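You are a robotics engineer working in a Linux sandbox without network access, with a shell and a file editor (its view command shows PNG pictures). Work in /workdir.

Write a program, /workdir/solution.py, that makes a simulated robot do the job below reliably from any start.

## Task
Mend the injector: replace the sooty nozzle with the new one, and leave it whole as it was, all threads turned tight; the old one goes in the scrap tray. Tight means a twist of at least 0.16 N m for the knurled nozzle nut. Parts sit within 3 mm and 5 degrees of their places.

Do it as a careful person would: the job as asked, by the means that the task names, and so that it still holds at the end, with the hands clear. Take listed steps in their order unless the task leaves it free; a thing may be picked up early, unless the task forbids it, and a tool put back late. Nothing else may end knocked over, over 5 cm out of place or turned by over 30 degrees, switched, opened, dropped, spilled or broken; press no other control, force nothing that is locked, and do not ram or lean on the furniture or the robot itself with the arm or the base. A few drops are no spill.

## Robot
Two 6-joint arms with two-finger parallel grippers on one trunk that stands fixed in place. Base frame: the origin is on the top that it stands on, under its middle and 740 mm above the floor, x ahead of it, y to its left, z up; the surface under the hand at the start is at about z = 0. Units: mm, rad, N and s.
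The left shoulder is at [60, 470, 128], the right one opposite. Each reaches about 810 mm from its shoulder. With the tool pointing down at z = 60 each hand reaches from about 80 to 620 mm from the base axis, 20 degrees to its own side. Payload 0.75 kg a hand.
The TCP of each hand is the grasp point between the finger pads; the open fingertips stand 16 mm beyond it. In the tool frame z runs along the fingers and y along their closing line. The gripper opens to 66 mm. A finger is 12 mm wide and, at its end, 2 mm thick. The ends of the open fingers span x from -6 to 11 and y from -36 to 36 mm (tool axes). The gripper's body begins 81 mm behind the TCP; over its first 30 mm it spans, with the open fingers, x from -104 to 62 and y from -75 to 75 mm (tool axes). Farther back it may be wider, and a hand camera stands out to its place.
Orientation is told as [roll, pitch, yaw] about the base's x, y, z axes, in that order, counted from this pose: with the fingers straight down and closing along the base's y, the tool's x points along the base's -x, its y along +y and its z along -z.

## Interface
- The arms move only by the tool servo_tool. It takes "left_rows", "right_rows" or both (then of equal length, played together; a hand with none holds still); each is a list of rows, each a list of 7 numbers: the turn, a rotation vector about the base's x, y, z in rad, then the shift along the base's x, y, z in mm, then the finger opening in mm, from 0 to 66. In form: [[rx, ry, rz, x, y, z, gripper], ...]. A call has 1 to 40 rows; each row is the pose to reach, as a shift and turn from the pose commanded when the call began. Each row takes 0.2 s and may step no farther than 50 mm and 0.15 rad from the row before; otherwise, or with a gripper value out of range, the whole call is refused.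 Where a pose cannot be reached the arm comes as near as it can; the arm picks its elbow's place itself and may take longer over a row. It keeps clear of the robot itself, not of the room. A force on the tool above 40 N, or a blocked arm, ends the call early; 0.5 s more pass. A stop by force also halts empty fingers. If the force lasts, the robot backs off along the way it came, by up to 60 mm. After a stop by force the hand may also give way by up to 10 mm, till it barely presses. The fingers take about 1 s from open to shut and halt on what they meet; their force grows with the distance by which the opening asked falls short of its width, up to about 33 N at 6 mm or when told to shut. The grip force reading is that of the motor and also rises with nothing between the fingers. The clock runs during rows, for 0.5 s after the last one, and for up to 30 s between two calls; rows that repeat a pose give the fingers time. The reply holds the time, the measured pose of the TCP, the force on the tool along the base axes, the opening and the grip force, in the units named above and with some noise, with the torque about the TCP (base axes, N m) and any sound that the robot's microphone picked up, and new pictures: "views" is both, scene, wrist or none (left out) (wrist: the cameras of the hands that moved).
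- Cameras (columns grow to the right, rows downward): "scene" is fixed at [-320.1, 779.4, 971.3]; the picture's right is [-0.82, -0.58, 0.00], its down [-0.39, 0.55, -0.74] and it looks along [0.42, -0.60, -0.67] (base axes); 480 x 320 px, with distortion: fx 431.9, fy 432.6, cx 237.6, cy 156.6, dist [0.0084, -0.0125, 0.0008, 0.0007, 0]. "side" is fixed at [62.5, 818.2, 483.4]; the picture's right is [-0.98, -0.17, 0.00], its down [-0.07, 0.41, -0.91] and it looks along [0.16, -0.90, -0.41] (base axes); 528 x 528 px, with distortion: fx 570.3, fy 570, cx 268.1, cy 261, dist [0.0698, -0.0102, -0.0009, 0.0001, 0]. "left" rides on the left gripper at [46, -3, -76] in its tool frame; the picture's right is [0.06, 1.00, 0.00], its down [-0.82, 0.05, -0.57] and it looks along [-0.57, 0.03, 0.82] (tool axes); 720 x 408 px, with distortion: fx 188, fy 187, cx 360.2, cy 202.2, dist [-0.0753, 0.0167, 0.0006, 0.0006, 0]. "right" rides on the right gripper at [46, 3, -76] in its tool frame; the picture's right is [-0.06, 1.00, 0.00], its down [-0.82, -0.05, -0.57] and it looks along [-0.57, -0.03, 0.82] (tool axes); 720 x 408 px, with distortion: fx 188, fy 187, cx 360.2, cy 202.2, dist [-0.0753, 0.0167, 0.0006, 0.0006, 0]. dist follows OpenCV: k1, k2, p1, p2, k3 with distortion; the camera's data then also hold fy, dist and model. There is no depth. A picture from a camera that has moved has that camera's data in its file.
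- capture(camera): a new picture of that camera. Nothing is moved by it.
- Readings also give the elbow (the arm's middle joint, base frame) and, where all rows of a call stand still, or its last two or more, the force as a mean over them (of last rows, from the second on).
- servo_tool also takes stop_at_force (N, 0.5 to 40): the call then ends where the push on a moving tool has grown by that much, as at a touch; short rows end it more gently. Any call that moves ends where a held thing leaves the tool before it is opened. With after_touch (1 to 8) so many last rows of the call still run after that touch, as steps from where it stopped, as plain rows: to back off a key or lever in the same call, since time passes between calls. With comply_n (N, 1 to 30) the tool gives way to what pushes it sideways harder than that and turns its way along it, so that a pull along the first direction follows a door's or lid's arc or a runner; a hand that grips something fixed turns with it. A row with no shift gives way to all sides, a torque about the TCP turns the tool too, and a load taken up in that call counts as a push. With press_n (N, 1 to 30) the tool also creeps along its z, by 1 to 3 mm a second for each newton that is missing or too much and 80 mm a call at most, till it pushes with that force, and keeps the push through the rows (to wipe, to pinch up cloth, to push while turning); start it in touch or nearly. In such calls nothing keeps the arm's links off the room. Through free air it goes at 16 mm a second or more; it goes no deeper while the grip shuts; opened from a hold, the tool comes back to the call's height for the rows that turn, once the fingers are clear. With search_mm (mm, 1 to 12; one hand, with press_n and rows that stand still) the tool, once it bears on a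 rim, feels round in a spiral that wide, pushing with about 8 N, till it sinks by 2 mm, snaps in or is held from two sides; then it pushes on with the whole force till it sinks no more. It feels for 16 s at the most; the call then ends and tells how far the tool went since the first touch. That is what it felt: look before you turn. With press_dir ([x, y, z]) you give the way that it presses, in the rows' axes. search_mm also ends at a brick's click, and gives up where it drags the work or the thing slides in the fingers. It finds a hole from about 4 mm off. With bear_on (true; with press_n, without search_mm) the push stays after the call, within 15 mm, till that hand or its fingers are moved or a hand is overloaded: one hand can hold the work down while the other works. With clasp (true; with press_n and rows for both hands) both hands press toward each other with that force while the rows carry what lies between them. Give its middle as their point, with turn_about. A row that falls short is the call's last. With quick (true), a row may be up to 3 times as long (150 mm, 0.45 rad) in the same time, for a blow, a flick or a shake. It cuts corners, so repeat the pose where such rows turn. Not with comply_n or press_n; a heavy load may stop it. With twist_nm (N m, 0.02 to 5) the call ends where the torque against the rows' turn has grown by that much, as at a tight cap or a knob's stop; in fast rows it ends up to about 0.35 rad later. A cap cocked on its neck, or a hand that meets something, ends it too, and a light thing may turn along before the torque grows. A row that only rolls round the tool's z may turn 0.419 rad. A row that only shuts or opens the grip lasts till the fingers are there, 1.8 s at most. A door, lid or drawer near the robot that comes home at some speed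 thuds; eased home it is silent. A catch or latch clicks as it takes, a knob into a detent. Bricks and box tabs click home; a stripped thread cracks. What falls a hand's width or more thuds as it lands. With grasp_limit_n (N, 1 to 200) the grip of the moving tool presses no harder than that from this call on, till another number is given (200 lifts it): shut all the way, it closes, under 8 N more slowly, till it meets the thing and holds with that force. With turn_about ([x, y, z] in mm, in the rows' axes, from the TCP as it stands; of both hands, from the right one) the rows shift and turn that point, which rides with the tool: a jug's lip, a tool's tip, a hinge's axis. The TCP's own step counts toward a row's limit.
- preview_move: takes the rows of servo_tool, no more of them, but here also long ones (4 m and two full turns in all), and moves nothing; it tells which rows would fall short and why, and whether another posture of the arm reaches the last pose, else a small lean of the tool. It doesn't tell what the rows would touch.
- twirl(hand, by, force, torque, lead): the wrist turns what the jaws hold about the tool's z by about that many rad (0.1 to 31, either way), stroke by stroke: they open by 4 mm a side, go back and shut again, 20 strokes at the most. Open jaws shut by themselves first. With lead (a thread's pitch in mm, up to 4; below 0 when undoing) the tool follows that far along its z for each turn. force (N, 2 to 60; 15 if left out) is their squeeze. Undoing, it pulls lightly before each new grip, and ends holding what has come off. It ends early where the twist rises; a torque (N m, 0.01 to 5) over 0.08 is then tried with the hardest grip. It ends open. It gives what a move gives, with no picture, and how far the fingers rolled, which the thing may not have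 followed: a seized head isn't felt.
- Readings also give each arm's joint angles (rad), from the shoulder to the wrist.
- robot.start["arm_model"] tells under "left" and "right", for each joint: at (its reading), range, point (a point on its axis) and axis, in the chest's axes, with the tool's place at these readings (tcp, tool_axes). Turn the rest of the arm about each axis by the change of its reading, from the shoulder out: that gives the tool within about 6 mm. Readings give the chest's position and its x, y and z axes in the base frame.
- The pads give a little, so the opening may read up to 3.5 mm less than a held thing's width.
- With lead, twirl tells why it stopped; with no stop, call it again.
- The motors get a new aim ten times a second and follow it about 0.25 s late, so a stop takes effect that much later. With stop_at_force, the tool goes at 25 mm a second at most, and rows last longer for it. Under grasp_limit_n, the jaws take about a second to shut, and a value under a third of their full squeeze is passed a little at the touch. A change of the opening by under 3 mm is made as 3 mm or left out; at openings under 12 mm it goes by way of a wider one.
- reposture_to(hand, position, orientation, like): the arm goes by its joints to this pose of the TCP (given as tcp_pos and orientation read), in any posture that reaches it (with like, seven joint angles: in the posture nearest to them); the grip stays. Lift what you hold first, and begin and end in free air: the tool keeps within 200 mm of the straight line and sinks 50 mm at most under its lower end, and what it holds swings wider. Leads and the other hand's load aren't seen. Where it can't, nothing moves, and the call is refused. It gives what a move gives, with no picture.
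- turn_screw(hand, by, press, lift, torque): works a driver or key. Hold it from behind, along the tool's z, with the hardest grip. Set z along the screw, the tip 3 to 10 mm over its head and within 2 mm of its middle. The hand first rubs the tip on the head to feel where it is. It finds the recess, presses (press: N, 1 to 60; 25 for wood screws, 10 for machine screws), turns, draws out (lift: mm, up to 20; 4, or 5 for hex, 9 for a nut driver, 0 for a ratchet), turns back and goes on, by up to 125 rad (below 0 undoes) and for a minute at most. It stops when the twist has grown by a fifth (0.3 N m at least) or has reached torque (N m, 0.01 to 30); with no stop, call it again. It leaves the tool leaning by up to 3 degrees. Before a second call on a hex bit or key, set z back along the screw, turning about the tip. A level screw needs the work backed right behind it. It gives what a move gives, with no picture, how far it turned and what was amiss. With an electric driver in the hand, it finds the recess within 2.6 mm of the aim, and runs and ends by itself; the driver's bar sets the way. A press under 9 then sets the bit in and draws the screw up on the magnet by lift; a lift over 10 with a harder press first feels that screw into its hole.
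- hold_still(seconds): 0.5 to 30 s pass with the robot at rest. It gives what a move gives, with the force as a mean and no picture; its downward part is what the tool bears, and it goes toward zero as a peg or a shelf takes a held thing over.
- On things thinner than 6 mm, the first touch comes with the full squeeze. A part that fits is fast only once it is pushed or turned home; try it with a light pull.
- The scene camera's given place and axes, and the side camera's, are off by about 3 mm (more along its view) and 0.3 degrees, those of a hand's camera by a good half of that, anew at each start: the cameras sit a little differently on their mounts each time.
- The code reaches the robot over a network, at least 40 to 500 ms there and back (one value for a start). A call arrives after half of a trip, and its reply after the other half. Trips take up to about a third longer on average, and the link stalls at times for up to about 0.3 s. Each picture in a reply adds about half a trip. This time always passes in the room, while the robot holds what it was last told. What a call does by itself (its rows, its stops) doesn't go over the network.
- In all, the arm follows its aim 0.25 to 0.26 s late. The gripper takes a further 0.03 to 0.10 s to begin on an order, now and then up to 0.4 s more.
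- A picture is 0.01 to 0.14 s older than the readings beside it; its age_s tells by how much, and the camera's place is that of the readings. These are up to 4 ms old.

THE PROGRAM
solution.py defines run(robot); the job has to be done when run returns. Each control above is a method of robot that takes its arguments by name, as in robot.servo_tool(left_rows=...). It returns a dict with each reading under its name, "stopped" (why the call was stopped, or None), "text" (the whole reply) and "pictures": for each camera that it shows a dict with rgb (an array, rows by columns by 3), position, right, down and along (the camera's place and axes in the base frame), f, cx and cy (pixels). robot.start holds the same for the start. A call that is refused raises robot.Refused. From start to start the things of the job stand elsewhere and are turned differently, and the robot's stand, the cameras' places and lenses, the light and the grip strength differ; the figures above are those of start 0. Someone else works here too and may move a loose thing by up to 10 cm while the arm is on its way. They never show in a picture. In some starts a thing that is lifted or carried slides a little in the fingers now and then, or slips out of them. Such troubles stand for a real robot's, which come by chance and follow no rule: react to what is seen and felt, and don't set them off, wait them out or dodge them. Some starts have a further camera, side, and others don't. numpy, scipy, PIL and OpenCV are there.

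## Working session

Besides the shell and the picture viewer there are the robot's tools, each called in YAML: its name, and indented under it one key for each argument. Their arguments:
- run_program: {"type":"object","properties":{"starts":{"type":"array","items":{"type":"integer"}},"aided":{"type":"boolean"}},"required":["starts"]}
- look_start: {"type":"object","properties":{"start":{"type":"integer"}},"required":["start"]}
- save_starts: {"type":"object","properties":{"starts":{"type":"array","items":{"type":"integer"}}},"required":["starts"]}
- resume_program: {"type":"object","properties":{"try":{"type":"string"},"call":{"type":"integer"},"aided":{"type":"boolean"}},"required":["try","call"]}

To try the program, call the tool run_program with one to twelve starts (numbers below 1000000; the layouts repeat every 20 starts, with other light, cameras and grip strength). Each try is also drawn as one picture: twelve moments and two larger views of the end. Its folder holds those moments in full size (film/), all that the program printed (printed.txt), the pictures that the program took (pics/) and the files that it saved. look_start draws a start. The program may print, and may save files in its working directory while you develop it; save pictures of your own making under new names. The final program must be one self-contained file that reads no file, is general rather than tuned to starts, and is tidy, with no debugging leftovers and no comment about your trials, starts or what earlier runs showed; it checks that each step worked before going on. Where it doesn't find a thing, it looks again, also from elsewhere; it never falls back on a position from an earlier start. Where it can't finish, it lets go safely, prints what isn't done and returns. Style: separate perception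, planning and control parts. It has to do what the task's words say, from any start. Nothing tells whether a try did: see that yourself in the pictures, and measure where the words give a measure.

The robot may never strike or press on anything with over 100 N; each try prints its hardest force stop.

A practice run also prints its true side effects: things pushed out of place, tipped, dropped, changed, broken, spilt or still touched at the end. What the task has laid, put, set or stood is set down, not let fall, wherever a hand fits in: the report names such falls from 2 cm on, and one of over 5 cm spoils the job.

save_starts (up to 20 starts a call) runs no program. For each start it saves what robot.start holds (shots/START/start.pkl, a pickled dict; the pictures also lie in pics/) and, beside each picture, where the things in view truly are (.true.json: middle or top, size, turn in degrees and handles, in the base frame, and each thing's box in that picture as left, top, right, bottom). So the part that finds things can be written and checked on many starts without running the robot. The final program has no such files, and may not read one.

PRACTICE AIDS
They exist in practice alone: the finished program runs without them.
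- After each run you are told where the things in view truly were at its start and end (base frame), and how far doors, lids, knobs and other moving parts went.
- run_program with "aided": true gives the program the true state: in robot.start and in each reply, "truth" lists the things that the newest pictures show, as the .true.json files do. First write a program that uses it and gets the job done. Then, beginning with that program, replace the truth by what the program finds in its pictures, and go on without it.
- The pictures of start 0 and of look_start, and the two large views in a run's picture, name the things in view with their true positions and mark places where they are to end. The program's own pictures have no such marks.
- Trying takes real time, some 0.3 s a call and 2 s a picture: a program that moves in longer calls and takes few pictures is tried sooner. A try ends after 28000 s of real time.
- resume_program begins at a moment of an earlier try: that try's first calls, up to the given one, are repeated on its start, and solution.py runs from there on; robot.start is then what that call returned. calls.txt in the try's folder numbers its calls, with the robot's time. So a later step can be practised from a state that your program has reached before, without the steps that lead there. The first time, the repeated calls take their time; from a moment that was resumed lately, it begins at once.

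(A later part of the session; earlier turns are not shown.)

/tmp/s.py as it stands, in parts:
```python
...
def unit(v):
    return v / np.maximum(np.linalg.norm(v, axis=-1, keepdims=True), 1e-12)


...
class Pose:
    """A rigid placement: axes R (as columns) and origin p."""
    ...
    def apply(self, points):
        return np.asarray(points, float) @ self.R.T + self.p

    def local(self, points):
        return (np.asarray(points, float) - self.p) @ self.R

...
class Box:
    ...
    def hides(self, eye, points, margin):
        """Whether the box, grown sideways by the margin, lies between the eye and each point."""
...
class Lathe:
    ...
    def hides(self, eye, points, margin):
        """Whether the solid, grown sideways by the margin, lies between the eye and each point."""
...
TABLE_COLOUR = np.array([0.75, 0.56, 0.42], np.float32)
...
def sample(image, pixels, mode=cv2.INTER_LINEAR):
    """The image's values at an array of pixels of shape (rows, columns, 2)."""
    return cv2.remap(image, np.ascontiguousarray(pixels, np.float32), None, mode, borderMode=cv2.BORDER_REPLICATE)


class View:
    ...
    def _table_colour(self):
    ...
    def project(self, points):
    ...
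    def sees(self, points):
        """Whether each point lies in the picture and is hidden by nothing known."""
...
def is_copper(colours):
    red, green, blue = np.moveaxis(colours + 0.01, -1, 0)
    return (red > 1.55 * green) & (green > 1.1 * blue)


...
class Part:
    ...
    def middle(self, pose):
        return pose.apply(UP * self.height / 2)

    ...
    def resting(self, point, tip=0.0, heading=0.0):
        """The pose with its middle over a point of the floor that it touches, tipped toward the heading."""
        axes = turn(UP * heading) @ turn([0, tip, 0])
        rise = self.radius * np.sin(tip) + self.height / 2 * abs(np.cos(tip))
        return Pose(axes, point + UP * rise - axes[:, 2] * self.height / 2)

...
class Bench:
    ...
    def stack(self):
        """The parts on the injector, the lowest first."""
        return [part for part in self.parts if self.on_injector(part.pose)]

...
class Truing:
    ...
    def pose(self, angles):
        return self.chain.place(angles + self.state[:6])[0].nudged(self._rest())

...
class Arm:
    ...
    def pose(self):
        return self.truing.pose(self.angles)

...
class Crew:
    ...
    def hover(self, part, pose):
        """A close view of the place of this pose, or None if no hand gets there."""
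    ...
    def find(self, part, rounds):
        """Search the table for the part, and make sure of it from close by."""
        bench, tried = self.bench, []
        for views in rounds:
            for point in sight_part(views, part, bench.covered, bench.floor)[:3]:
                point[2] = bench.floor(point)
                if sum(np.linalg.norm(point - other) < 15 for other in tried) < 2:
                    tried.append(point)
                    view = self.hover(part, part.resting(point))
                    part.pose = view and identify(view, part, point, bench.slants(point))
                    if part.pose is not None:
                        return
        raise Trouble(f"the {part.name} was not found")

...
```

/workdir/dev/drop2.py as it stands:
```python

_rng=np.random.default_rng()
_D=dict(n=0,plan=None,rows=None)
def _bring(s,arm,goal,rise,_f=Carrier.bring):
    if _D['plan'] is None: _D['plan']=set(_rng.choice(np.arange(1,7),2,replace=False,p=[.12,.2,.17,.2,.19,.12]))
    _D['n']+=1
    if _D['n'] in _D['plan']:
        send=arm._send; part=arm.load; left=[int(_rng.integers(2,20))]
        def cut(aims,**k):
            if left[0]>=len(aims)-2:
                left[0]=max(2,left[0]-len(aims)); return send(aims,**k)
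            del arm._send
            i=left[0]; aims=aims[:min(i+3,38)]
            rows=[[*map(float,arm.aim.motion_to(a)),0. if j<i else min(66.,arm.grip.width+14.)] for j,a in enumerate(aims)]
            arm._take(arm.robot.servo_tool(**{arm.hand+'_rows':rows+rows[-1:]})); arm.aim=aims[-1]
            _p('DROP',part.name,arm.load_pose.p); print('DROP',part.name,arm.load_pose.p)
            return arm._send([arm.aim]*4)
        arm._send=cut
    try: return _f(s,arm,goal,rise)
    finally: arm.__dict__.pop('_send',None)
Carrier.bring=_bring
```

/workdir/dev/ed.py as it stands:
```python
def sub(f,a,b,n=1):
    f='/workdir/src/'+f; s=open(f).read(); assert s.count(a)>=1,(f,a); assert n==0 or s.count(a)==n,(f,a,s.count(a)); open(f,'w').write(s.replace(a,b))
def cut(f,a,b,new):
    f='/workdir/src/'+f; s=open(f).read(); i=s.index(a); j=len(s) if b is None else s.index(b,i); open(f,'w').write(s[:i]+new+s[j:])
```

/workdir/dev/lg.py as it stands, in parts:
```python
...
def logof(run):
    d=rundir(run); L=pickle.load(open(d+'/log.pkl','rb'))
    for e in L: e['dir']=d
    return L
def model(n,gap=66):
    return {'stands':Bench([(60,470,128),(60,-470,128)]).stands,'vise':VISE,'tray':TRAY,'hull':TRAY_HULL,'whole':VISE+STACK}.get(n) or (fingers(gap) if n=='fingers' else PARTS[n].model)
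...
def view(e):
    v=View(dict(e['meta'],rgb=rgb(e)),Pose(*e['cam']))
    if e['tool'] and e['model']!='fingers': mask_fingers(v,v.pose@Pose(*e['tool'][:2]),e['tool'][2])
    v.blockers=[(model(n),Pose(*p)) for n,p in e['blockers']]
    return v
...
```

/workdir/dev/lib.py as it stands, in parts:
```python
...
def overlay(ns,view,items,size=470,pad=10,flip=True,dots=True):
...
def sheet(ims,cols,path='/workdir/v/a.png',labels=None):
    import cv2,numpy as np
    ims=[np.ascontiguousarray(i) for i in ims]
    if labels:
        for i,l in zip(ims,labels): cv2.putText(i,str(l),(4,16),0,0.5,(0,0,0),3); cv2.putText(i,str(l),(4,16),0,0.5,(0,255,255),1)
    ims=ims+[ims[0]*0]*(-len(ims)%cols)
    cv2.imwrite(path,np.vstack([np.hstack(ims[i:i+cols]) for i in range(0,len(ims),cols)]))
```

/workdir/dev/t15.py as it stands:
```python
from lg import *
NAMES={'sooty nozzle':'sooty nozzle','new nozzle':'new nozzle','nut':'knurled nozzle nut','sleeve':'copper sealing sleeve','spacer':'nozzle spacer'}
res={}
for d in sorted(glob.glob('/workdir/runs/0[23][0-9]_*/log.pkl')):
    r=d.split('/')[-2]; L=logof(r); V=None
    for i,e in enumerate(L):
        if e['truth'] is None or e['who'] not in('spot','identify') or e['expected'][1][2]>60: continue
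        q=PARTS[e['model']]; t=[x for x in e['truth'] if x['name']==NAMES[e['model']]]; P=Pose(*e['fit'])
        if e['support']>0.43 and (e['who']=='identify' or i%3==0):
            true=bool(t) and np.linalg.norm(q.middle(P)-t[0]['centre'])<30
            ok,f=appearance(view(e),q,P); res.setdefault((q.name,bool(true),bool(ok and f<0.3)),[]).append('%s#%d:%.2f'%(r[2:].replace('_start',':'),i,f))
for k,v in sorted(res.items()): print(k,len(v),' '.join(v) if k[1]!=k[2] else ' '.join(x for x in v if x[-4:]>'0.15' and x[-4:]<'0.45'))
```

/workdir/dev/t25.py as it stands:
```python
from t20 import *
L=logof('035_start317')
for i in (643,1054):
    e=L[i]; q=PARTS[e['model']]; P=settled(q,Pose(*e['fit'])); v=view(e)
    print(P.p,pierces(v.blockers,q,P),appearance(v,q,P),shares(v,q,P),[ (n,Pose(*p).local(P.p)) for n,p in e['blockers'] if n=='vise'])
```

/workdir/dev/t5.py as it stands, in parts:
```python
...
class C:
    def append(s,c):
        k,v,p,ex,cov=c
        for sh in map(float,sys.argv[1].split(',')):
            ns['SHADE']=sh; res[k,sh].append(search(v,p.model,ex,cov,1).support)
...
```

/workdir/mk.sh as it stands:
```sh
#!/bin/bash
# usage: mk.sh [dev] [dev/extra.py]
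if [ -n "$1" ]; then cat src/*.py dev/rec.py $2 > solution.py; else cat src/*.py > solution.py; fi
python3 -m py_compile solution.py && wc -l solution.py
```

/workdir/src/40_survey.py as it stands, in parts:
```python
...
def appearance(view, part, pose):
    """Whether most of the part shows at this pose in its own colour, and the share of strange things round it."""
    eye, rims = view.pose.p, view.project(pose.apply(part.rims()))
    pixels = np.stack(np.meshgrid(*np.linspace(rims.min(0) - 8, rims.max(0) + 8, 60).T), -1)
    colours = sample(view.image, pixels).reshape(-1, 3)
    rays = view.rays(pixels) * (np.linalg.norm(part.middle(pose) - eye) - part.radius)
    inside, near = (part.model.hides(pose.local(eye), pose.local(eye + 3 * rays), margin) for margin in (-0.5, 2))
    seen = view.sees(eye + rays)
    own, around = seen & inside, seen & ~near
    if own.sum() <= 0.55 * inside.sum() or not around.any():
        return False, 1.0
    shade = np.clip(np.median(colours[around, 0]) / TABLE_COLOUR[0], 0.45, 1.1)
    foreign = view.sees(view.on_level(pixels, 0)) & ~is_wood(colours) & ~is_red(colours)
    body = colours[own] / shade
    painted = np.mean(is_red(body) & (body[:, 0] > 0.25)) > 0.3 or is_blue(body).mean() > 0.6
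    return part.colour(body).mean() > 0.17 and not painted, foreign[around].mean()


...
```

View /workdir/v/a.png

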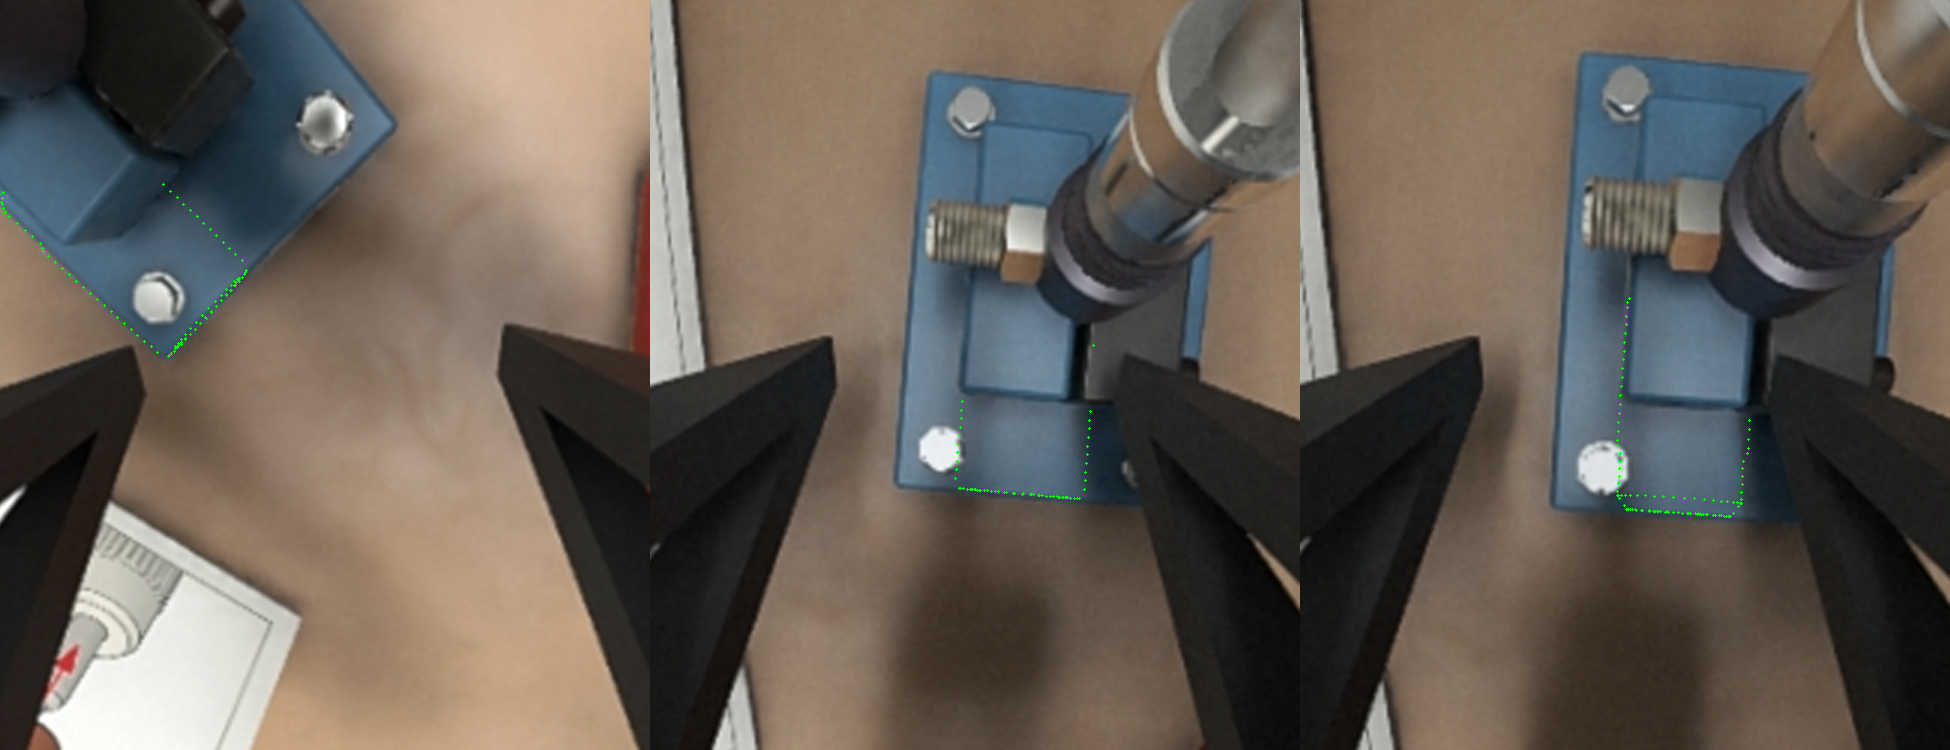

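```bash
cd /workdir/dev; cat > t26.py <<'E'
from t20 import *
NAMES={'sooty nozzle':'sooty nozzle','new nozzle':'new nozzle','nut':'knurled nozzle nut','sleeve':'copper sealing sleeve','spacer':'nozzle spacer'}
def body(view, part, pose):
    eye, rims = view.pose.p, view.project(pose.apply(part.rims()))
    pixels = np.stack(np.meshgrid(*np.linspace(rims.min(0) - 8, rims.max(0) + 8, 60).T), -1)
    colours = sample(view.image, pixels).reshape(-1, 3)
    rays = view.rays(pixels) * (np.linalg.norm(part.middle(pose) - eye) - part.radius)
    inside, near = (part.model.hides(pose.local(eye), pose.local(eye + 3 * rays), margin) for margin in (-0.5, 2))
    seen = view.sees(eye + rays)
    own, around = seen & inside, seen & ~near
    return colours[own], colours[around]
rows=[]; ims=[]; labels=[]
for d in sorted(glob.glob('/workdir/runs/0[23][0-9]_*/log.pkl')):
    r=d.split('/')[-2]; L=logof(r)
    for i,e in enumerate(L):
        if e['truth'] is None or e['who'] not in('spot','identify') or e['expected'][1][2]>60 or e['model']!='sleeve': continue
        q=PARTS[e['model']]; t=[x for x in e['truth'] if x['name']==NAMES[e['model']]]; P=Pose(*e['fit'])
        if e['support']>0.43 and (e['who']=='identify' or i%2==0):
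            true=bool(t) and np.linalg.norm(q.middle(P)-t[0]['centre'])<30
            v=view(e); own,ar=body(v,q,P)
            if len(own)<100 or len(ar)<50: continue
            R,G,B=(own+0.01).T; a=np.median(ar,0)+0.01
            rows.append((true,r,i,e['who'],e['support'],is_copper(own).mean(),((R>1.45*G)&(G>1.1*B)).mean(),((R/G>1.08*a[0]/a[1])&(G>1.1*B)).mean(),a[0]/a[1],appearance(v,q,P),e,P))
T=sorted([x for x in rows if x[0]],key=lambda x:x[5]); F=[x for x in rows if not x[0]]
print(len(T),np.percentile([x[5:8] for x in T],[0,2,10,50,90],axis=0))
for x in T[:8]+F: print(x[0],x[1],x[2],x[3],np.round(x[4:9],2),bool(x[9][0]),round(float(x[9][1]),2))
for x in T[:4]+T[50:52]+F[-6:]:
    ims.append(overlay(ns,view(x[10]),[(PARTS['sleeve'].model,x[11])],240,dots=False)); labels.append('%s %s %.2f'%(x[0],x[1][-3:],x[5]))
sheet(ims,6,labels=labels)
E
python3 t26.py
```

```text
[228.65 -47.41   0.  ] [139.97 130.37  -0.  ] [141.69 128.47   3.63] [ 229.3  -171.83   -0.91]
166 [[0.09 0.16 0.2 ]
 [0.48 0.57 0.51]
 [0.71 0.75 0.76]
 [0.94 0.95 0.95]
 [0.98 0.98 0.99]]
True 035_start317 1054 identify [0.83 0.09 0.16 0.2  1.32] False 0.0
True 035_start317 643 identify [0.82 0.11 0.18 0.21 1.32] False 0.0
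True 029_start202 428 spot [0.85 0.39 0.45 0.48 1.33] True 0.0
True 032_start309 1463 identify [0.83 0.48 0.57 0.56 1.35] True 0.0
True 032_start309 1468 spot [0.83 0.49 0.59 0.59 1.34] True 0.0
True 027_start122 534 spot [0.67 0.51 0.58 0.48 1.5 ] True 0.04
True 029_start204 226 spot [0.79 0.56 0.66 0.68 1.32] True 0.0
True 027_start122 525 identify [0.77 0.59 0.62 0.62 1.34] True 0.0
False 027_start125 460 identify [0.52 0.   0.   0.   1.15] False 0.86
False 027_start125 651 identify [0.6  0.   0.   0.   1.24] False 0.61
False 028_start66 515 identify [0.52 0.   0.   0.   1.27] False 0.41
False 032_start303 643 identify [0.87 0.96 0.98 0.97 1.38] True 0.0
False 035_start317 1082 identify [0.54 0.49 0.49 0.49 1.81] False 0.0
False 035_start317 1110 identify [0.56 0.12 0.12 0.12 1.78] False 0.01
False 035_start317 1489 identify [0.68 0.28 0.28 0.22 2.11] False 1.0
False 035_start317 1767 identify [0.46 0.04 0.04 0.04 1.59] False 1.0
```

View /workdir/v/a.png

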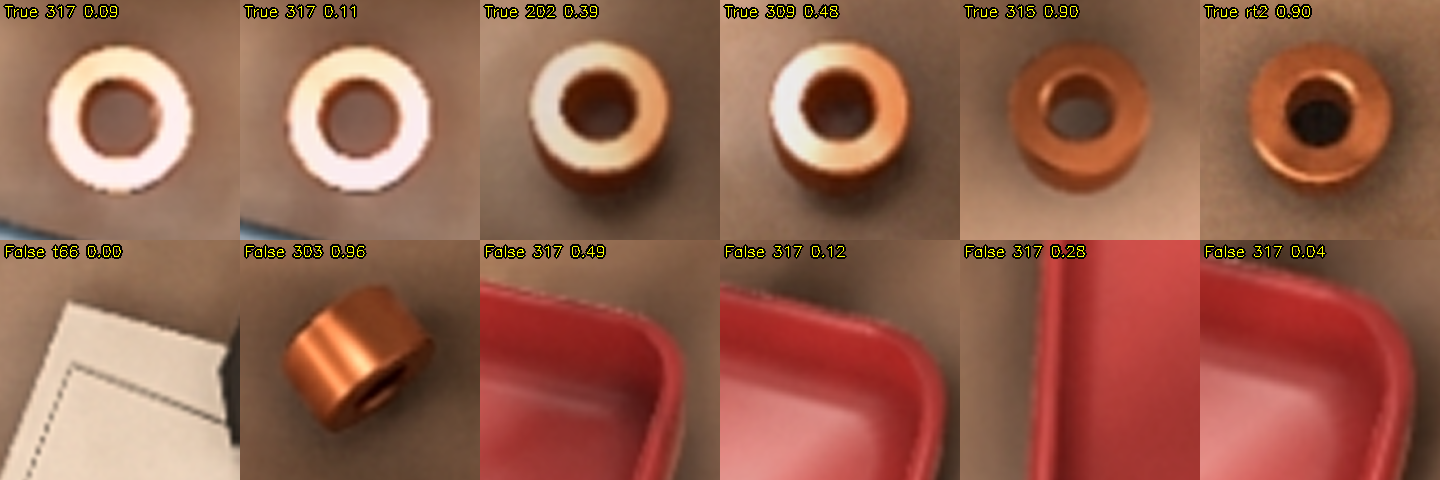

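```bash
cd /workdir; python3 - <<'E'
import sys; sys.path.insert(0,'/workdir/dev')
from ed import *
sub('40_survey.py','''    return part.colour(body).mean() > 0.17 and not painted, foreign[around].mean()
''','''    proper, glaring = part.colour(body), colours[own].min(-1) > 0.85
    return proper.sum() > 0.17 * np.sum(proper | ~glaring) and not painted, foreign[around].mean()
''')
sub('75_crew.py','''        """Search the table for the part, and make sure of it from close by."""
''','''        """Search the table for the part, and make sure of it from close by: from above, or next time from aside."""
''')
sub('75_crew.py','''                if sum(np.linalg.norm(point - other) < 15 for other in tried) < 2:
                    tried.append(point)
                    view = self.hover(part, part.resting(point))
''','''                visits = sum(np.linalg.norm(point - other) < 15 for other in tried)
                if visits < 3:
                    tried.append(point)
                    aside = 25 * (visits == 1) * unit((point - bench.vise.p) * [1, 1, 0])
                    view = self.hover(part, part.resting(point + aside))
''')
E
cat src/*.py > /tmp/s.py; python3 dev/undef.py /tmp/s.py; grep -n "def unit" -A3 src/00_head.py; cd dev; python3 t25.py; python3 t15.py; cat t17.py
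```

```text
undefined {}
unused ['run']
long []
27:def unit(v):
28-    return v / np.maximum(np.linalg.norm(v, axis=-1, keepdims=True), 1e-12)
29-
30-
[228.65 -47.41   0.  ] [139.97 130.37  -0.  ] [141.69 128.47   3.63] [ 229.3  -171.83   -0.91]
[341.19  62.13  -0.47] False (np.False_, np.float64(0.0)) [1.   0.11 0.   0.   0.36 0.08] [('vise', array([60.21, 16.19, -0.47]))]
[341.2   62.1   -0.74] False (np.False_, np.float64(0.0)) [1.   0.09 0.   0.   0.38 0.07] [('vise', array([60.22, 16.17, -0.74]))]
('new nozzle', False, False) 41 8:67#1702:0.19 8:67#2001:0.16 8:67#2288:0.20 8:67#2575:0.21
('new nozzle', False, True) 7 3:60#1499:0.02 3:60#1506:0.02 8:67#4404:0.00 8:67#4686:0.03 8:67#4970:0.02 8:67#5252:0.03 8:67#5259:0.16
('new nozzle', True, False) 1 5:316#1067:1.00
('new nozzle', True, True) 192 8:64#3032:0.16 5:316#1113:0.25
('nut', False, False) 1 
('nut', False, True) 7 2:303#1021:0.00 2:303#1022:0.00 2:303#1068:0.00 2:303#1071:0.02 2:303#1074:0.00 2:309#646:0.00 2:309#647:0.00
('nut', True, True) 188 3:60#778:0.17 3:60#1830:0.22
('sleeve', False, False) 7 8:66#515:0.41
('sleeve', False, True) 3 2:303#643:0.00 2:303#1119:0.00 5:312#1179:0.00
('sleeve', True, False) 2 5:317#643:0.00 5:317#1054:0.00
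('sleeve', True, True) 116 7:125#279:0.19 9:205#396:0.23 9:207#378:0.17 5:312#1167:0.29
('sooty nozzle', False, False) 8 8:65#785:0.42
('sooty nozzle', True, True) 62 
from t16 import *
def one(r):
    out=[]
    for i,B,q,views,p,tilt in searches(r):
        d=[np.linalg.norm((x-p)[:2]) for x in sight_part(views,q,B.covered,B.floor)]
        k=[j for j,x in enumerate(d) if x<22]
        out.append('%s:%s%s %s/%d'%(r[2:].replace('_start',':'),q.name[:3],'L'*(tilt>20),'%d(%.0f)'%(k[0],d[k[0]]) if k else 'NONE',len(d)))
    return out
if __name__=='__main__':
    runs=[d.split('/')[-2] for p in sys.argv[1:] for d in sorted(glob.glob('/workdir/runs/%s*/log.pkl'%p))]
    with mp.Pool(2) as P: print(' | '.join(sum(P.map(one,runs,1),[])))
```

```bash
cd /workdir/dev; cat > t27.py <<'E'
from t26 import *
for x in T[:4]+T[50:52]+F[:3]:
    v=view(x[10]); own,ar=body(v,PARTS['sleeve'],x[11]); sh=np.clip(np.median(ar[:,0])/TABLE_COLOUR[0],.45,1.1)
    print(x[1],round(sh,2),'mean pct',np.percentile(own.mean(-1),[10,30,50,70,90]),'min',np.percentile(own.min(-1),[10,30,50,70,90]), 'white ->',255*TABLE_COLOUR/v._table_colour())
E
python3 t27.py | tail -9
```

```text
035_start317 0.79 mean pct [0.38 0.49 0.87 0.93 0.96] min [0.28 0.36 0.76 0.87 0.93] white -> [1.   0.95 0.96]
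035_start317 0.79 mean pct [0.37 0.46 0.87 0.92 0.95] min [0.26 0.33 0.75 0.85 0.93] white -> [0.99 0.93 0.95]
029_start202 0.62 mean pct [0.13 0.21 0.58 0.72 0.82] min [0.03 0.12 0.4  0.58 0.74] white -> [0.92 0.88 0.85]
032_start309 0.67 mean pct [0.14 0.23 0.6  0.72 0.9 ] min [0.03 0.13 0.36 0.53 0.86] white -> [0.92 0.92 0.98]
035_start315 0.73 mean pct [0.23 0.29 0.32 0.37 0.45] min [0.11 0.14 0.16 0.19 0.23] white -> [1.14 1.1  1.14]
020_start2 0.73 mean pct [0.09 0.31 0.37 0.42 0.47] min [0.05 0.13 0.17 0.21 0.24] white -> [0.95 0.9  0.89]
027_start125 0.64 mean pct [0.43 0.57 0.69 0.72 0.73] min [0.4  0.54 0.65 0.67 0.69] white -> [0.83 0.82 0.86]
027_start125 0.6 mean pct [0.49 0.54 0.6  0.64 0.66] min [0.45 0.49 0.55 0.59 0.6 ] white -> [0.82 0.78 0.8 ]
028_start66 0.86 mean pct [0.72 0.79 0.8  0.81 0.82] min [0.63 0.7  0.71 0.72 0.73] white -> [1.11 1.02 0.96]
```

```bash
cd /workdir; python3 - <<'E'
import sys; sys.path.insert(0,'/workdir/dev')
from ed import *
sub('40_survey.py','colours[own].min(-1) > 0.85','body.mean(-1) > 0.8')
E
cd dev; python3 t25.py; python3 t15.py; time python3 t17.py 032 035
```

```text
[228.65 -47.41   0.  ] [139.97 130.37  -0.  ] [141.69 128.47   3.63] [ 229.3  -171.83   -0.91]
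[341.19  62.13  -0.47] False (True, np.float64(0.0)) [1.   0.11 0.   0.   0.36 0.08] [('vise', array([60.21, 16.19, -0.47]))]
[341.2   62.1   -0.74] False (True, np.float64(0.0)) [1.   0.09 0.   0.   0.38 0.07] [('vise', array([60.22, 16.17, -0.74]))]
('new nozzle', False, False) 41 8:67#1702:0.19 8:67#2001:0.16 8:67#2288:0.20 8:67#2575:0.21
('new nozzle', False, True) 7 3:60#1499:0.02 3:60#1506:0.02 8:67#4404:0.00 8:67#4686:0.03 8:67#4970:0.02 8:67#5252:0.03 8:67#5259:0.16
('new nozzle', True, False) 1 5:316#1067:1.00
('new nozzle', True, True) 192 8:64#3032:0.16 5:316#1113:0.25
('nut', False, False) 1 
('nut', False, True) 7 2:303#1021:0.00 2:303#1022:0.00 2:303#1068:0.00 2:303#1071:0.02 2:303#1074:0.00 2:309#646:0.00 2:309#647:0.00
('nut', True, True) 188 3:60#778:0.17 3:60#1830:0.22
('sleeve', False, False) 7 8:66#515:0.41
('sleeve', False, True) 3 2:303#643:0.00 2:303#1119:0.00 5:312#1179:0.00
('sleeve', True, True) 118 7:125#279:0.19 9:205#396:0.23 9:207#378:0.17 5:312#1167:0.29
('sooty nozzle', False, False) 8 8:65#785:0.42
('sooty nozzle', True, True) 62 
Still running in the background as job /tmp/bash_jobs.1000/91e1ec08f864 (pid 10079).
```

```bash
tail -3 /tmp/bash_jobs.1000/91e1ec08f864/stdout; cat /tmp/bash_jobs.1000/91e1ec08f864/stderr; cd /workdir; ./mk.sh dev dev/drop2.py
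```

```text
('sooty nozzle', False, False) 8 8:65#785:0.42
('sooty nozzle', True, True) 62 
2:300:new 0(1)/5 | 2:300:sle 0(0)/4 | 2:300:newL 0(4)/9 | 2:300:new 0(1)/4 | 2:301:new 0(7)/7 | 2:301:sle 0(0)/1 | 2:301:soo 0(1)/4 | 2:302:new 0(3)/10 | 2:302:sleL 0(1)/2 | 2:302:newL 0(8)/6 | 2:303:new 1(3)/11 | 2:303:sleL 0(2)/4 | 2:303:nutL 0(0)/8 | 2:304:new 0(1)/7 | 2:304:soo 0(2)/4 | 2:304:new 0(0)/7 | 2:305:new 0(0)/7 | 2:305:soo 0(1)/6 | 2:305:sle 0(0)/3 | 2:306:new 0(2)/11 | 2:306:nutL 0(1)/5 | 2:306:nutL 0(1)/5 | 2:307:new 0(1)/10 | 2:307:nutL 0(1)/6 | 2:308:new 0(2)/11 | 2:308:sooL 0(1)/3 | 2:309:new 0(1)/4 | 2:309:nutL 0(1)/6 | 2:309:sle 0(1)/5 | 5:310:new 0(1)/9 | 5:310:new 0(0)/7 | 5:311:new 0(1)/6 | 5:312:new 0(1)/13 | 5:312:sleL 0(1)/2 | 5:312:sleL 0(2)/3 | 5:313:new 0(0)/13 | 5:313:nut 0(5)/8 | 5:313:nutL 0(1)/7 | 5:314:new 0(1)/7 | 5:314:sle 0(1)/2 | 5:315:new 0(1)/10 | 5:315:sooL 0(1)/3 | 5:316:new 0(5)/8 | 5:316:soo 0(5)/3 | 5:316:newL 0(5)/10 | 5:317:new 0(1)/13 | 5:317:sleL 0(0)/5

real	9m59.345s
user	19m48.514s
sys	0m1.203s
2373 solution.py
```

run_program:
  starts: [318,319,320,321,322,323,324,325,326,327]
  aided: true

```text
start 318: the program ran to its end; ended at 589 s after 290 calls; force stops 0; side effects: none; picture: runs/036_start318/film.png
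truly, at the start (base frame, mm): new nozzle middle [118.0, -174.0, 27.0], turned 63.0 degrees; copper sealing sleeve middle [225.0, 50.0, 127.0], turned -90.0 degrees; knurled nozzle nut middle [225.0, 50.0, 97.0], turned -90.0 degrees; sooty nozzle middle [225.0, 50.0, 121.0], turned -90.0 degrees; scrap top [90.0, 183.0, 4.0], turned -60.0 degrees; leaflet middle [472.0, 98.0, 133.0], turned -106.0 degrees; scrap tray middle [90.0, 183.0, 13.0], turned -60.0 degrees
truly, at the end (base frame, mm): nozzle spacer middle [225.0, 50.0, 90.0], turned -90.0 degrees; new nozzle middle [118.0, -174.0, 27.0], turned 63.0 degrees; copper sealing sleeve middle [228.0, -77.0, 6.0], turned -92.0 degrees; knurled nozzle nut middle [313.0, 91.0, 14.0], turned -58.0 degrees; sooty nozzle middle [330.0, 101.0, 9.0], turned -49.0 degrees; scrap top [90.0, 183.0, 4.0], turned -60.0 degrees; pump vane middle [240.0, 593.0, 16.0], turned -90.0 degrees; drive gear middle [320.0, 614.0, 29.0], turned -90.0 degrees; vane rack middle [240.0, 650.0, 6.0], turned -90.0 degrees; shaft rack middle [320.0, 650.0, 13.0], turned -90.0 degrees; pump rotor middle [320.0, 686.0, 26.0], turned -90.0 degrees; scrap tray middle [90.0, 183.0, 13.0], turned -60.0 degrees; leaflet middle [476.0, 98.0, 133.0], turned -105.0 degrees
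DROP nut [223.4  48.6 183.6]
While trying to take the nut off: the nut is not in the fingers.
While trying to look the injector over: the sooty nozzle is not in its place.
While trying to find the sooty nozzle: the right hand fell short of [-41. -53. 165.].
Stopped, as the sooty nozzle was not found. Not done: find the sooty nozzle; look the injector over; put the sooty nozzle in the scrap tray; put the new nozzle on; put the nut on; turn the nut tight; put the sleeve on.
time 589 calls 290 pics 99 cpu 123

start 319: the program ran to its end; ended at 813 s after 525 calls; force stops 0; side effects: none; picture: runs/036_start319/film.png
truly, at the start (base frame, mm): new nozzle middle [235.0, -151.0, 27.0], turned -88.0 degrees; copper sealing sleeve middle [275.0, 50.0, 127.0], turned -90.0 degrees; knurled nozzle nut middle [275.0, 50.0, 97.0], turned -90.0 degrees; sooty nozzle middle [275.0, 50.0, 121.0], turned -90.0 degrees; scrap top [275.0, 238.0, 4.0], turned -79.0 degrees; leaflet middle [487.0, 156.0, 133.0], turned -81.0 degrees; scrap tray middle [275.0, 238.0, 13.0], turned -79.0 degrees
truly, at the end (base frame, mm): nozzle spacer middle [275.0, 50.0, 90.0], turned -90.0 degrees; new nozzle middle [275.0, 50.0, 121.0], turned -77.0 degrees; copper sealing sleeve middle [275.0, 51.0, 127.0], turned -31.0 degrees; knurled nozzle nut middle [275.0, 50.0, 97.0], turned 87.0 degrees; sooty nozzle middle [273.0, 235.0, 31.0], turned -31.0 degrees; scrap top [272.0, 237.0, 4.0], turned -80.0 degrees; scrap tray middle [272.0, 237.0, 13.0], turned -80.0 degrees; leaflet middle [488.0, 156.0, 133.0], turned -81.0 degrees
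DROP sleeve [220.9  45.3 180.2]
While trying to take the sleeve off: the sleeve is not in the fingers.
DROP nut [178.3 111.9  75. ]
While trying to take the nut off: the nut is not in the fingers.
The injector is mended, and the sooty nozzle is in the scrap tray.
time 813 calls 525 pics 102 cpu 96

start 320: the program ran to its end; ended at 992 s after 502 calls; force stops 0; side effects: none; picture: runs/036_start320/film.png
truly, at the start (base frame, mm): new nozzle middle [330.0, -35.0, 27.0], turned -24.0 degrees; copper sealing sleeve middle [275.0, 50.0, 127.0], turned -90.0 degrees; knurled nozzle nut middle [275.0, 50.0, 97.0], turned -90.0 degrees; sooty nozzle middle [275.0, 50.0, 121.0], turned -90.0 degrees; scrap top [203.0, 234.0, 4.0], turned -89.0 degrees; scrap tray middle [203.0, 234.0, 13.0], turned -89.0 degrees; leaflet middle [566.0, -75.0, 133.0], turned -100.0 degrees
truly, at the end (base frame, mm): nozzle spacer middle [275.0, 50.0, 90.0], turned -90.0 degrees; new nozzle middle [275.0, 50.0, 121.0], turned 128.0 degrees; copper sealing sleeve middle [404.0, 49.0, 6.0], turned -175.0 degrees; knurled nozzle nut middle [753.0, 266.0, 15.0], turned -179.0 degrees; sooty nozzle middle [203.0, 231.0, 31.0], turned -43.0 degrees; scrap top [203.0, 233.0, 4.0], turned -89.0 degrees; scrap tray middle [203.0, 233.0, 13.0], turned -89.0 degrees
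DROP nut [360.2 104.5 112.5]
While trying to take the nut off: the nut is not in the fingers.
DROP new nozzle [313.7 -19.6  59.2]
While trying to put the new nozzle on: the new nozzle is not in the fingers.
While trying to put the nut on: the nut is not in the fingers.
While trying to find the nut: the right hand met something.
Stopped, as the nut was not found. Not done: find the nut; look the injector over; put the nut on; turn the nut tight; put the sleeve on.
time 992 calls 502 pics 140 cpu 191

start 321: the program ran to its end; ended at 1085 s after 626 calls; force stops 0; side effects: none; picture: runs/036_start321/film.png
truly, at the start (base frame, mm): new nozzle middle [194.0, 6.0, 27.0], turned -108.0 degrees; copper sealing sleeve middle [275.0, 50.0, 127.0], turned -90.0 degrees; knurled nozzle nut middle [275.0, 50.0, 97.0], turned -90.0 degrees; sooty nozzle middle [275.0, 50.0, 121.0], turned -90.0 degrees; scrap top [250.0, 230.0, 4.0], turned -76.0 degrees; scrap tray middle [250.0, 230.0, 13.0], turned -76.0 degrees; leaflet middle [552.0, -55.0, 133.0], turned -81.0 degrees
truly, at the end (base frame, mm): nozzle spacer middle [275.0, 50.0, 90.0], turned -90.0 degrees; new nozzle middle [275.0, 50.0, 121.0], turned -8.0 degrees; copper sealing sleeve middle [275.0, 50.0, 127.0], turned -99.0 degrees; knurled nozzle nut middle [275.0, 50.0, 97.0], turned -73.0 degrees; sooty nozzle middle [253.0, 228.0, 31.0], turned -31.0 degrees; scrap top [250.0, 230.0, 4.0], turned -76.0 degrees; scrap tray middle [250.0, 230.0, 13.0], turned -76.0 degrees; vane rack middle [290.0, 650.0, 6.0], turned -90.0 degrees
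DROP nut [385.9  50.1 140.7]
While trying to put the nut on: the nut is not in the fingers.
DROP nut [404.5 125.  106.6]
While trying to put the nut on: the nut is not in the fingers.
The injector is mended, and the sooty nozzle is in the scrap tray.
time 1084 calls 626 pics 118 cpu 93

start 322: the program ran to its end; ended at 827 s after 495 calls; force stops 0; side effects: none; picture: runs/036_start322/film.png
truly, at the start (base frame, mm): new nozzle middle [318.0, -87.0, 27.0], turned 16.0 degrees; copper sealing sleeve middle [175.0, -50.0, 127.0], turned -90.0 degrees; knurled nozzle nut middle [175.0, -50.0, 97.0], turned -90.0 degrees; sooty nozzle middle [175.0, -50.0, 121.0], turned -90.0 degrees; scrap top [202.0, 125.0, 4.0], turned -51.0 degrees; scrap tray middle [202.0, 125.0, 13.0], turned -51.0 degrees; leaflet middle [484.0, -45.0, 133.0], turned -94.0 degrees
truly, at the end (base frame, mm): new nozzle middle [175.0, -50.0, 121.0], turned -61.0 degrees; copper sealing sleeve middle [175.0, -51.0, 127.0], turned -142.0 degrees; knurled nozzle nut middle [175.0, -50.0, 97.0], turned -13.0 degrees; sooty nozzle middle [202.0, 124.0, 31.0], turned -133.0 degrees; scrap top [202.0, 125.0, 4.0], turned -51.0 degrees; drive gear middle [270.0, 514.0, 29.0], turned -90.0 degrees; shaft rack middle [270.0, 550.0, 13.0], turned -90.0 degrees; pump rotor middle [270.0, 586.0, 26.0], turned -90.0 degrees; vane rack middle [190.0, 550.0, 6.0], turned -90.0 degrees; scrap tray middle [202.0, 125.0, 13.0], turned -51.0 degrees
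DROP sleeve [236.6   3.5 165.2]
While trying to take the sleeve off: the sleeve is not in the fingers.
While trying to take the nut off: the nut is not in the fingers.
DROP sleeve [317.9 -21.7 138.2]
While trying to put the sleeve on: the sleeve is not in the fingers.
The injector is mended, and the sooty nozzle is in the scrap tray.
time 826 calls 495 pics 101 cpu 92

start 323: the program ran to its end; ended at 1109 s after 710 calls; force stops 0; side effects: none; picture: runs/036_start323/film.png
truly, at the start (base frame, mm): new nozzle middle [132.0, -80.0, 27.0], turned 127.0 degrees; copper sealing sleeve middle [225.0, -50.0, 127.0], turned -90.0 degrees; knurled nozzle nut middle [225.0, -50.0, 97.0], turned -90.0 degrees; sooty nozzle middle [225.0, -50.0, 121.0], turned -90.0 degrees; scrap top [164.0, 110.0, 4.0], turned -110.0 degrees; leaflet middle [467.0, -71.0, 133.0], turned -70.0 degrees; scrap tray middle [164.0, 110.0, 13.0], turned -110.0 degrees
truly, at the end (base frame, mm): nozzle spacer middle [225.0, -50.0, 90.0], turned -90.0 degrees; new nozzle middle [225.0, -50.0, 121.0], turned -40.0 degrees; copper sealing sleeve middle [224.0, -50.0, 127.0], turned -92.0 degrees; knurled nozzle nut middle [225.0, -50.0, 97.0], turned 11.0 degrees; sooty nozzle middle [164.0, 112.0, 31.0], turned -49.0 degrees; scrap top [164.0, 110.0, 4.0], turned -110.0 degrees; drive gear middle [320.0, 514.0, 29.0], turned -90.0 degrees; pump vane middle [240.0, 493.0, 16.0], turned -90.0 degrees; pump vane middle [240.0, 531.0, 16.0], turned -90.0 degrees; brass thumb nut middle [170.0, 520.0, 8.0], turned -90.0 degrees; shaft rack middle [320.0, 550.0, 13.0], turned -90.0 degrees; pump rotor middle [320.0, 586.0, 26.0], turned -90.0 degrees; vane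 rack middle [240.0, 550.0, 6.0], turned -90.0 degrees; scrap tray middle [164.0, 110.0, 13.0], turned -110.0 degrees
DROP new nozzle [153.7 -84.8 138.4]
While trying to put the new nozzle on: the new nozzle is not in the fingers.
While trying to put the new nozzle on: the new nozzle is not in its place.
DROP new nozzle [153.9 -71.9  69.4]
While trying to put the new nozzle on: the new nozzle is not in the fingers.
While trying to put the new nozzle on: the new nozzle is not in its place.
While trying to put the new nozzle on: the new nozzle is not in its place.
While trying to put the new nozzle on: the new nozzle is not in its place.
The injector is mended, and the sooty nozzle is in the scrap tray.
time 1109 calls 710 pics 166 cpu 209

start 324: the program ran to its end; ended at 616 s after 350 calls; force stops 0; side effects: none; picture: runs/036_start324/film.png
truly, at the start (base frame, mm): new nozzle middle [138.0, -192.0, 27.0], turned -163.0 degrees; copper sealing sleeve middle [225.0, -50.0, 127.0], turned -90.0 degrees; knurled nozzle nut middle [225.0, -50.0, 97.0], turned -90.0 degrees; sooty nozzle middle [225.0, -50.0, 121.0], turned -90.0 degrees; scrap top [137.0, 132.0, 4.0], turned -125.0 degrees; leaflet middle [433.0, -92.0, 133.0], turned -80.0 degrees; scrap tray middle [137.0, 132.0, 13.0], turned -125.0 degrees
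truly, at the end (base frame, mm): nozzle spacer middle [225.0, -50.0, 90.0], turned -90.0 degrees; new nozzle middle [225.0, -50.0, 121.0], turned -165.0 degrees; copper sealing sleeve middle [191.0, -125.0, 6.0], turned -124.0 degrees; knurled nozzle nut middle [230.0, -472.0, 24.0], turned -10.0 degrees; sooty nozzle middle [134.0, 123.0, 31.0], turned -64.0 degrees; scrap top [137.0, 132.0, 4.0], turned -125.0 degrees; drive gear middle [320.0, 514.0, 29.0], turned -90.0 degrees; shaft rack middle [320.0, 550.0, 13.0], turned -90.0 degrees; pump rotor middle [320.0, 586.0, 26.0], turned -90.0 degrees; leaflet middle [433.0, -92.0, 133.0], turned -80.0 degrees; scrap tray middle [137.0, 132.0, 13.0], turned -125.0 degrees
DROP sleeve [ 228.7 -172.5   75.3]
While trying to take the sleeve off: the sleeve is not in the fingers.
DROP nut [228.7 -46.9 174.7]
While trying to put the nut on: the nut is not in the fingers.
Stopped, as the nut was not found. Not done: find the nut; look the injector over; put the nut on; turn the nut tight; put the sleeve on.
time 615 calls 350 pics 96 cpu 108

start 325: the program ran to its end; ended at 249 s after 121 calls; force stops 0; side effects: none; picture: runs/036_start325/film.png
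truly, at the start (base frame, mm): new nozzle middle [127.0, -104.0, 27.0], turned 177.0 degrees; copper sealing sleeve middle [225.0, -100.0, 127.0], turned -90.0 degrees; knurled nozzle nut middle [225.0, -100.0, 97.0], turned -90.0 degrees; sooty nozzle middle [225.0, -100.0, 121.0], turned -90.0 degrees; scrap top [157.0, 115.0, 4.0], turned -74.0 degrees; drive gear middle [320.0, 464.0, 29.0], turned -90.0 degrees; pump rotor middle [320.0, 536.0, 26.0], turned -90.0 degrees; shaft rack middle [320.0, 500.0, 13.0], turned -90.0 degrees; pump vane middle [240.0, 481.0, 16.0], turned -90.0 degrees; pump vane middle [240.0, 443.0, 16.0], turned -90.0 degrees; vane rack middle [240.0, 500.0, 6.0], turned -90.0 degrees; leaflet middle [515.0, -82.0, 133.0], turned -79.0 degrees; leaflet middle [529.0, 700.0, 133.0], turned -90.0 degrees; feed pump block middle [250.0, 700.0, 41.0], turned -90.0 degrees
truly, at the end (base frame, mm): new nozzle middle [127.0, -104.0, 27.0], turned 177.0 degrees; copper sealing sleeve middle [225.0, -101.0, 127.0], turned -76.0 degrees; knurled nozzle nut middle [225.0, -100.0, 97.0], turned -90.0 degrees; sooty nozzle middle [225.0, -100.0, 121.0], turned -90.0 degrees; scrap top [157.0, 115.0, 4.0], turned -74.0 degrees; drive gear middle [320.0, 464.0, 29.0], turned -90.0 degrees; pump vane middle [240.0, 443.0, 16.0], turned -90.0 degrees; pump vane middle [240.0, 481.0, 16.0], turned -90.0 degrees; pump rotor middle [320.0, 536.0, 26.0], turned -90.0 degrees; shaft rack middle [320.0, 500.0, 13.0], turned -90.0 degrees; vane rack middle [240.0, 500.0, 6.0], turned -90.0 degrees; feed pump block middle [250.0, 700.0, 41.0], turned -90.0 degrees; scrap tray middle [157.0, 115.0, 13.0], turned -74.0 degrees
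DROP sleeve [ 258.  -109.8  179.2]
While trying to take the sleeve off: the sleeve is not in the fingers.
Stopped, as the sleeve was not found. Not done: find the sleeve; look the injector over; take the nut off; put the sooty nozzle in the scrap tray; put the spacer on; put the new nozzle on; put the nut on; turn the nut tight; put the sleeve on.
time 249 calls 121 pics 48 cpu 73

start 326: the program ran to its end; ended at 485 s after 212 calls; force stops 0; side effects: none; picture: runs/036_start326/film.png
truly, at the start (base frame, mm): new nozzle middle [342.0, -104.0, 27.0], turned -79.0 degrees; copper sealing sleeve middle [225.0, 0.0, 127.0], turned -90.0 degrees; knurled nozzle nut middle [225.0, 0.0, 97.0], turned -90.0 degrees; sooty nozzle middle [225.0, 0.0, 121.0], turned -90.0 degrees; scrap top [110.0, 202.0, 4.0], turned -110.0 degrees; scrap tray middle [110.0, 202.0, 13.0], turned -110.0 degrees; leaflet middle [552.0, -84.0, 133.0], turned -75.0 degrees
truly, at the end (base frame, mm): nozzle spacer middle [225.0, 0.0, 90.0], turned -90.0 degrees; new nozzle middle [342.0, -104.0, 27.0], turned -79.0 degrees; copper sealing sleeve middle [346.0, 34.0, 6.0], turned -147.0 degrees; knurled nozzle nut middle [490.0, 476.0, 15.0], turned -26.0 degrees; sooty nozzle middle [225.0, 0.0, 121.0], turned -90.0 degrees; scrap top [110.0, 202.0, 4.0], turned -110.0 degrees; drive gear middle [320.0, 564.0, 29.0], turned -90.0 degrees; shaft rack middle [320.0, 600.0, 13.0], turned -90.0 degrees; pump rotor middle [320.0, 636.0, 26.0], turned -90.0 degrees; scrap tray middle [110.0, 202.0, 13.0], turned -110.0 degrees
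DROP nut [248.   65.1 191.9]
While trying to take the nut off: the nut is not in the fingers.
Stopped, as the nut was not found. Not done: find the nut; look the injector over; put the sooty nozzle in the scrap tray; put the spacer on; put the new nozzle on; put the nut on; turn the nut tight; put the sleeve on.
time 485 calls 212 pics 66 cpu 99

start 327: the program ran to its end; ended at 233 s after 117 calls; force stops 0; side effects: none; picture: runs/036_start327/film.png
truly, at the start (base frame, mm): new nozzle middle [171.0, -62.0, 27.0], turned 21.0 degrees; copper sealing sleeve middle [275.0, -100.0, 127.0], turned -90.0 degrees; knurled nozzle nut middle [275.0, -100.0, 97.0], turned -90.0 degrees; sooty nozzle middle [275.0, -100.0, 121.0], turned -90.0 degrees; scrap top [276.0, 109.0, 4.0], turned -103.0 degrees; drive gear middle [370.0, 464.0, 29.0], turned -90.0 degrees; pump rotor middle [370.0, 536.0, 26.0], turned -90.0 degrees; pump vane middle [290.0, 481.0, 16.0], turned -90.0 degrees; pump vane middle [290.0, 443.0, 16.0], turned -90.0 degrees; shaft rack middle [370.0, 500.0, 13.0], turned -90.0 degrees; vane rack middle [290.0, 500.0, 6.0], turned -90.0 degrees; brass thumb nut middle [220.0, 470.0, 8.0], turned -90.0 degrees; leaflet middle [562.0, -72.0, 133.0], turned -92.0 degrees; feed pump block middle [300.0, 700.0, 41.0], turned -90.0 degrees; scrap tray middle [276.0, 109.0, 13.0], turned -103.0 degrees; leaflet middle [579.0, 700.0, 133.0], turned -90.0 degrees
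truly, at the end (base frame, mm): new nozzle middle [171.0, -62.0, 27.0], turned 21.0 degrees; copper sealing sleeve middle [278.0, -100.0, 145.0], turned -83.0 degrees; knurled nozzle nut middle [275.0, -100.0, 97.0], turned -90.0 degrees; sooty nozzle middle [275.0, -100.0, 121.0], turned -90.0 degrees; scrap top [276.0, 109.0, 4.0], turned -103.0 degrees; pump vane middle [290.0, 443.0, 16.0], turned -90.0 degrees; pump vane middle [290.0, 481.0, 16.0], turned -90.0 degrees; vane rack middle [290.0, 500.0, 6.0], turned -90.0 degrees; pump rotor middle [370.0, 536.0, 26.0], turned -90.0 degrees; shaft rack middle [370.0, 500.0, 13.0], turned -90.0 degrees; scrap tray middle [276.0, 109.0, 13.0], turned -103.0 degrees
DROP sleeve [290.9 -90.3 180.3]
While trying to take the sleeve off: the sleeve is not in the fingers.
Stopped, as the sleeve was not found. Not done: find the sleeve; look the injector over; take the nut off; put the sooty nozzle in the scrap tray; put the spacer on; put the new nozzle on; put the nut on; turn the nut tight; put the sleeve on.
time 233 calls 117 pics 47 cpu 69
```

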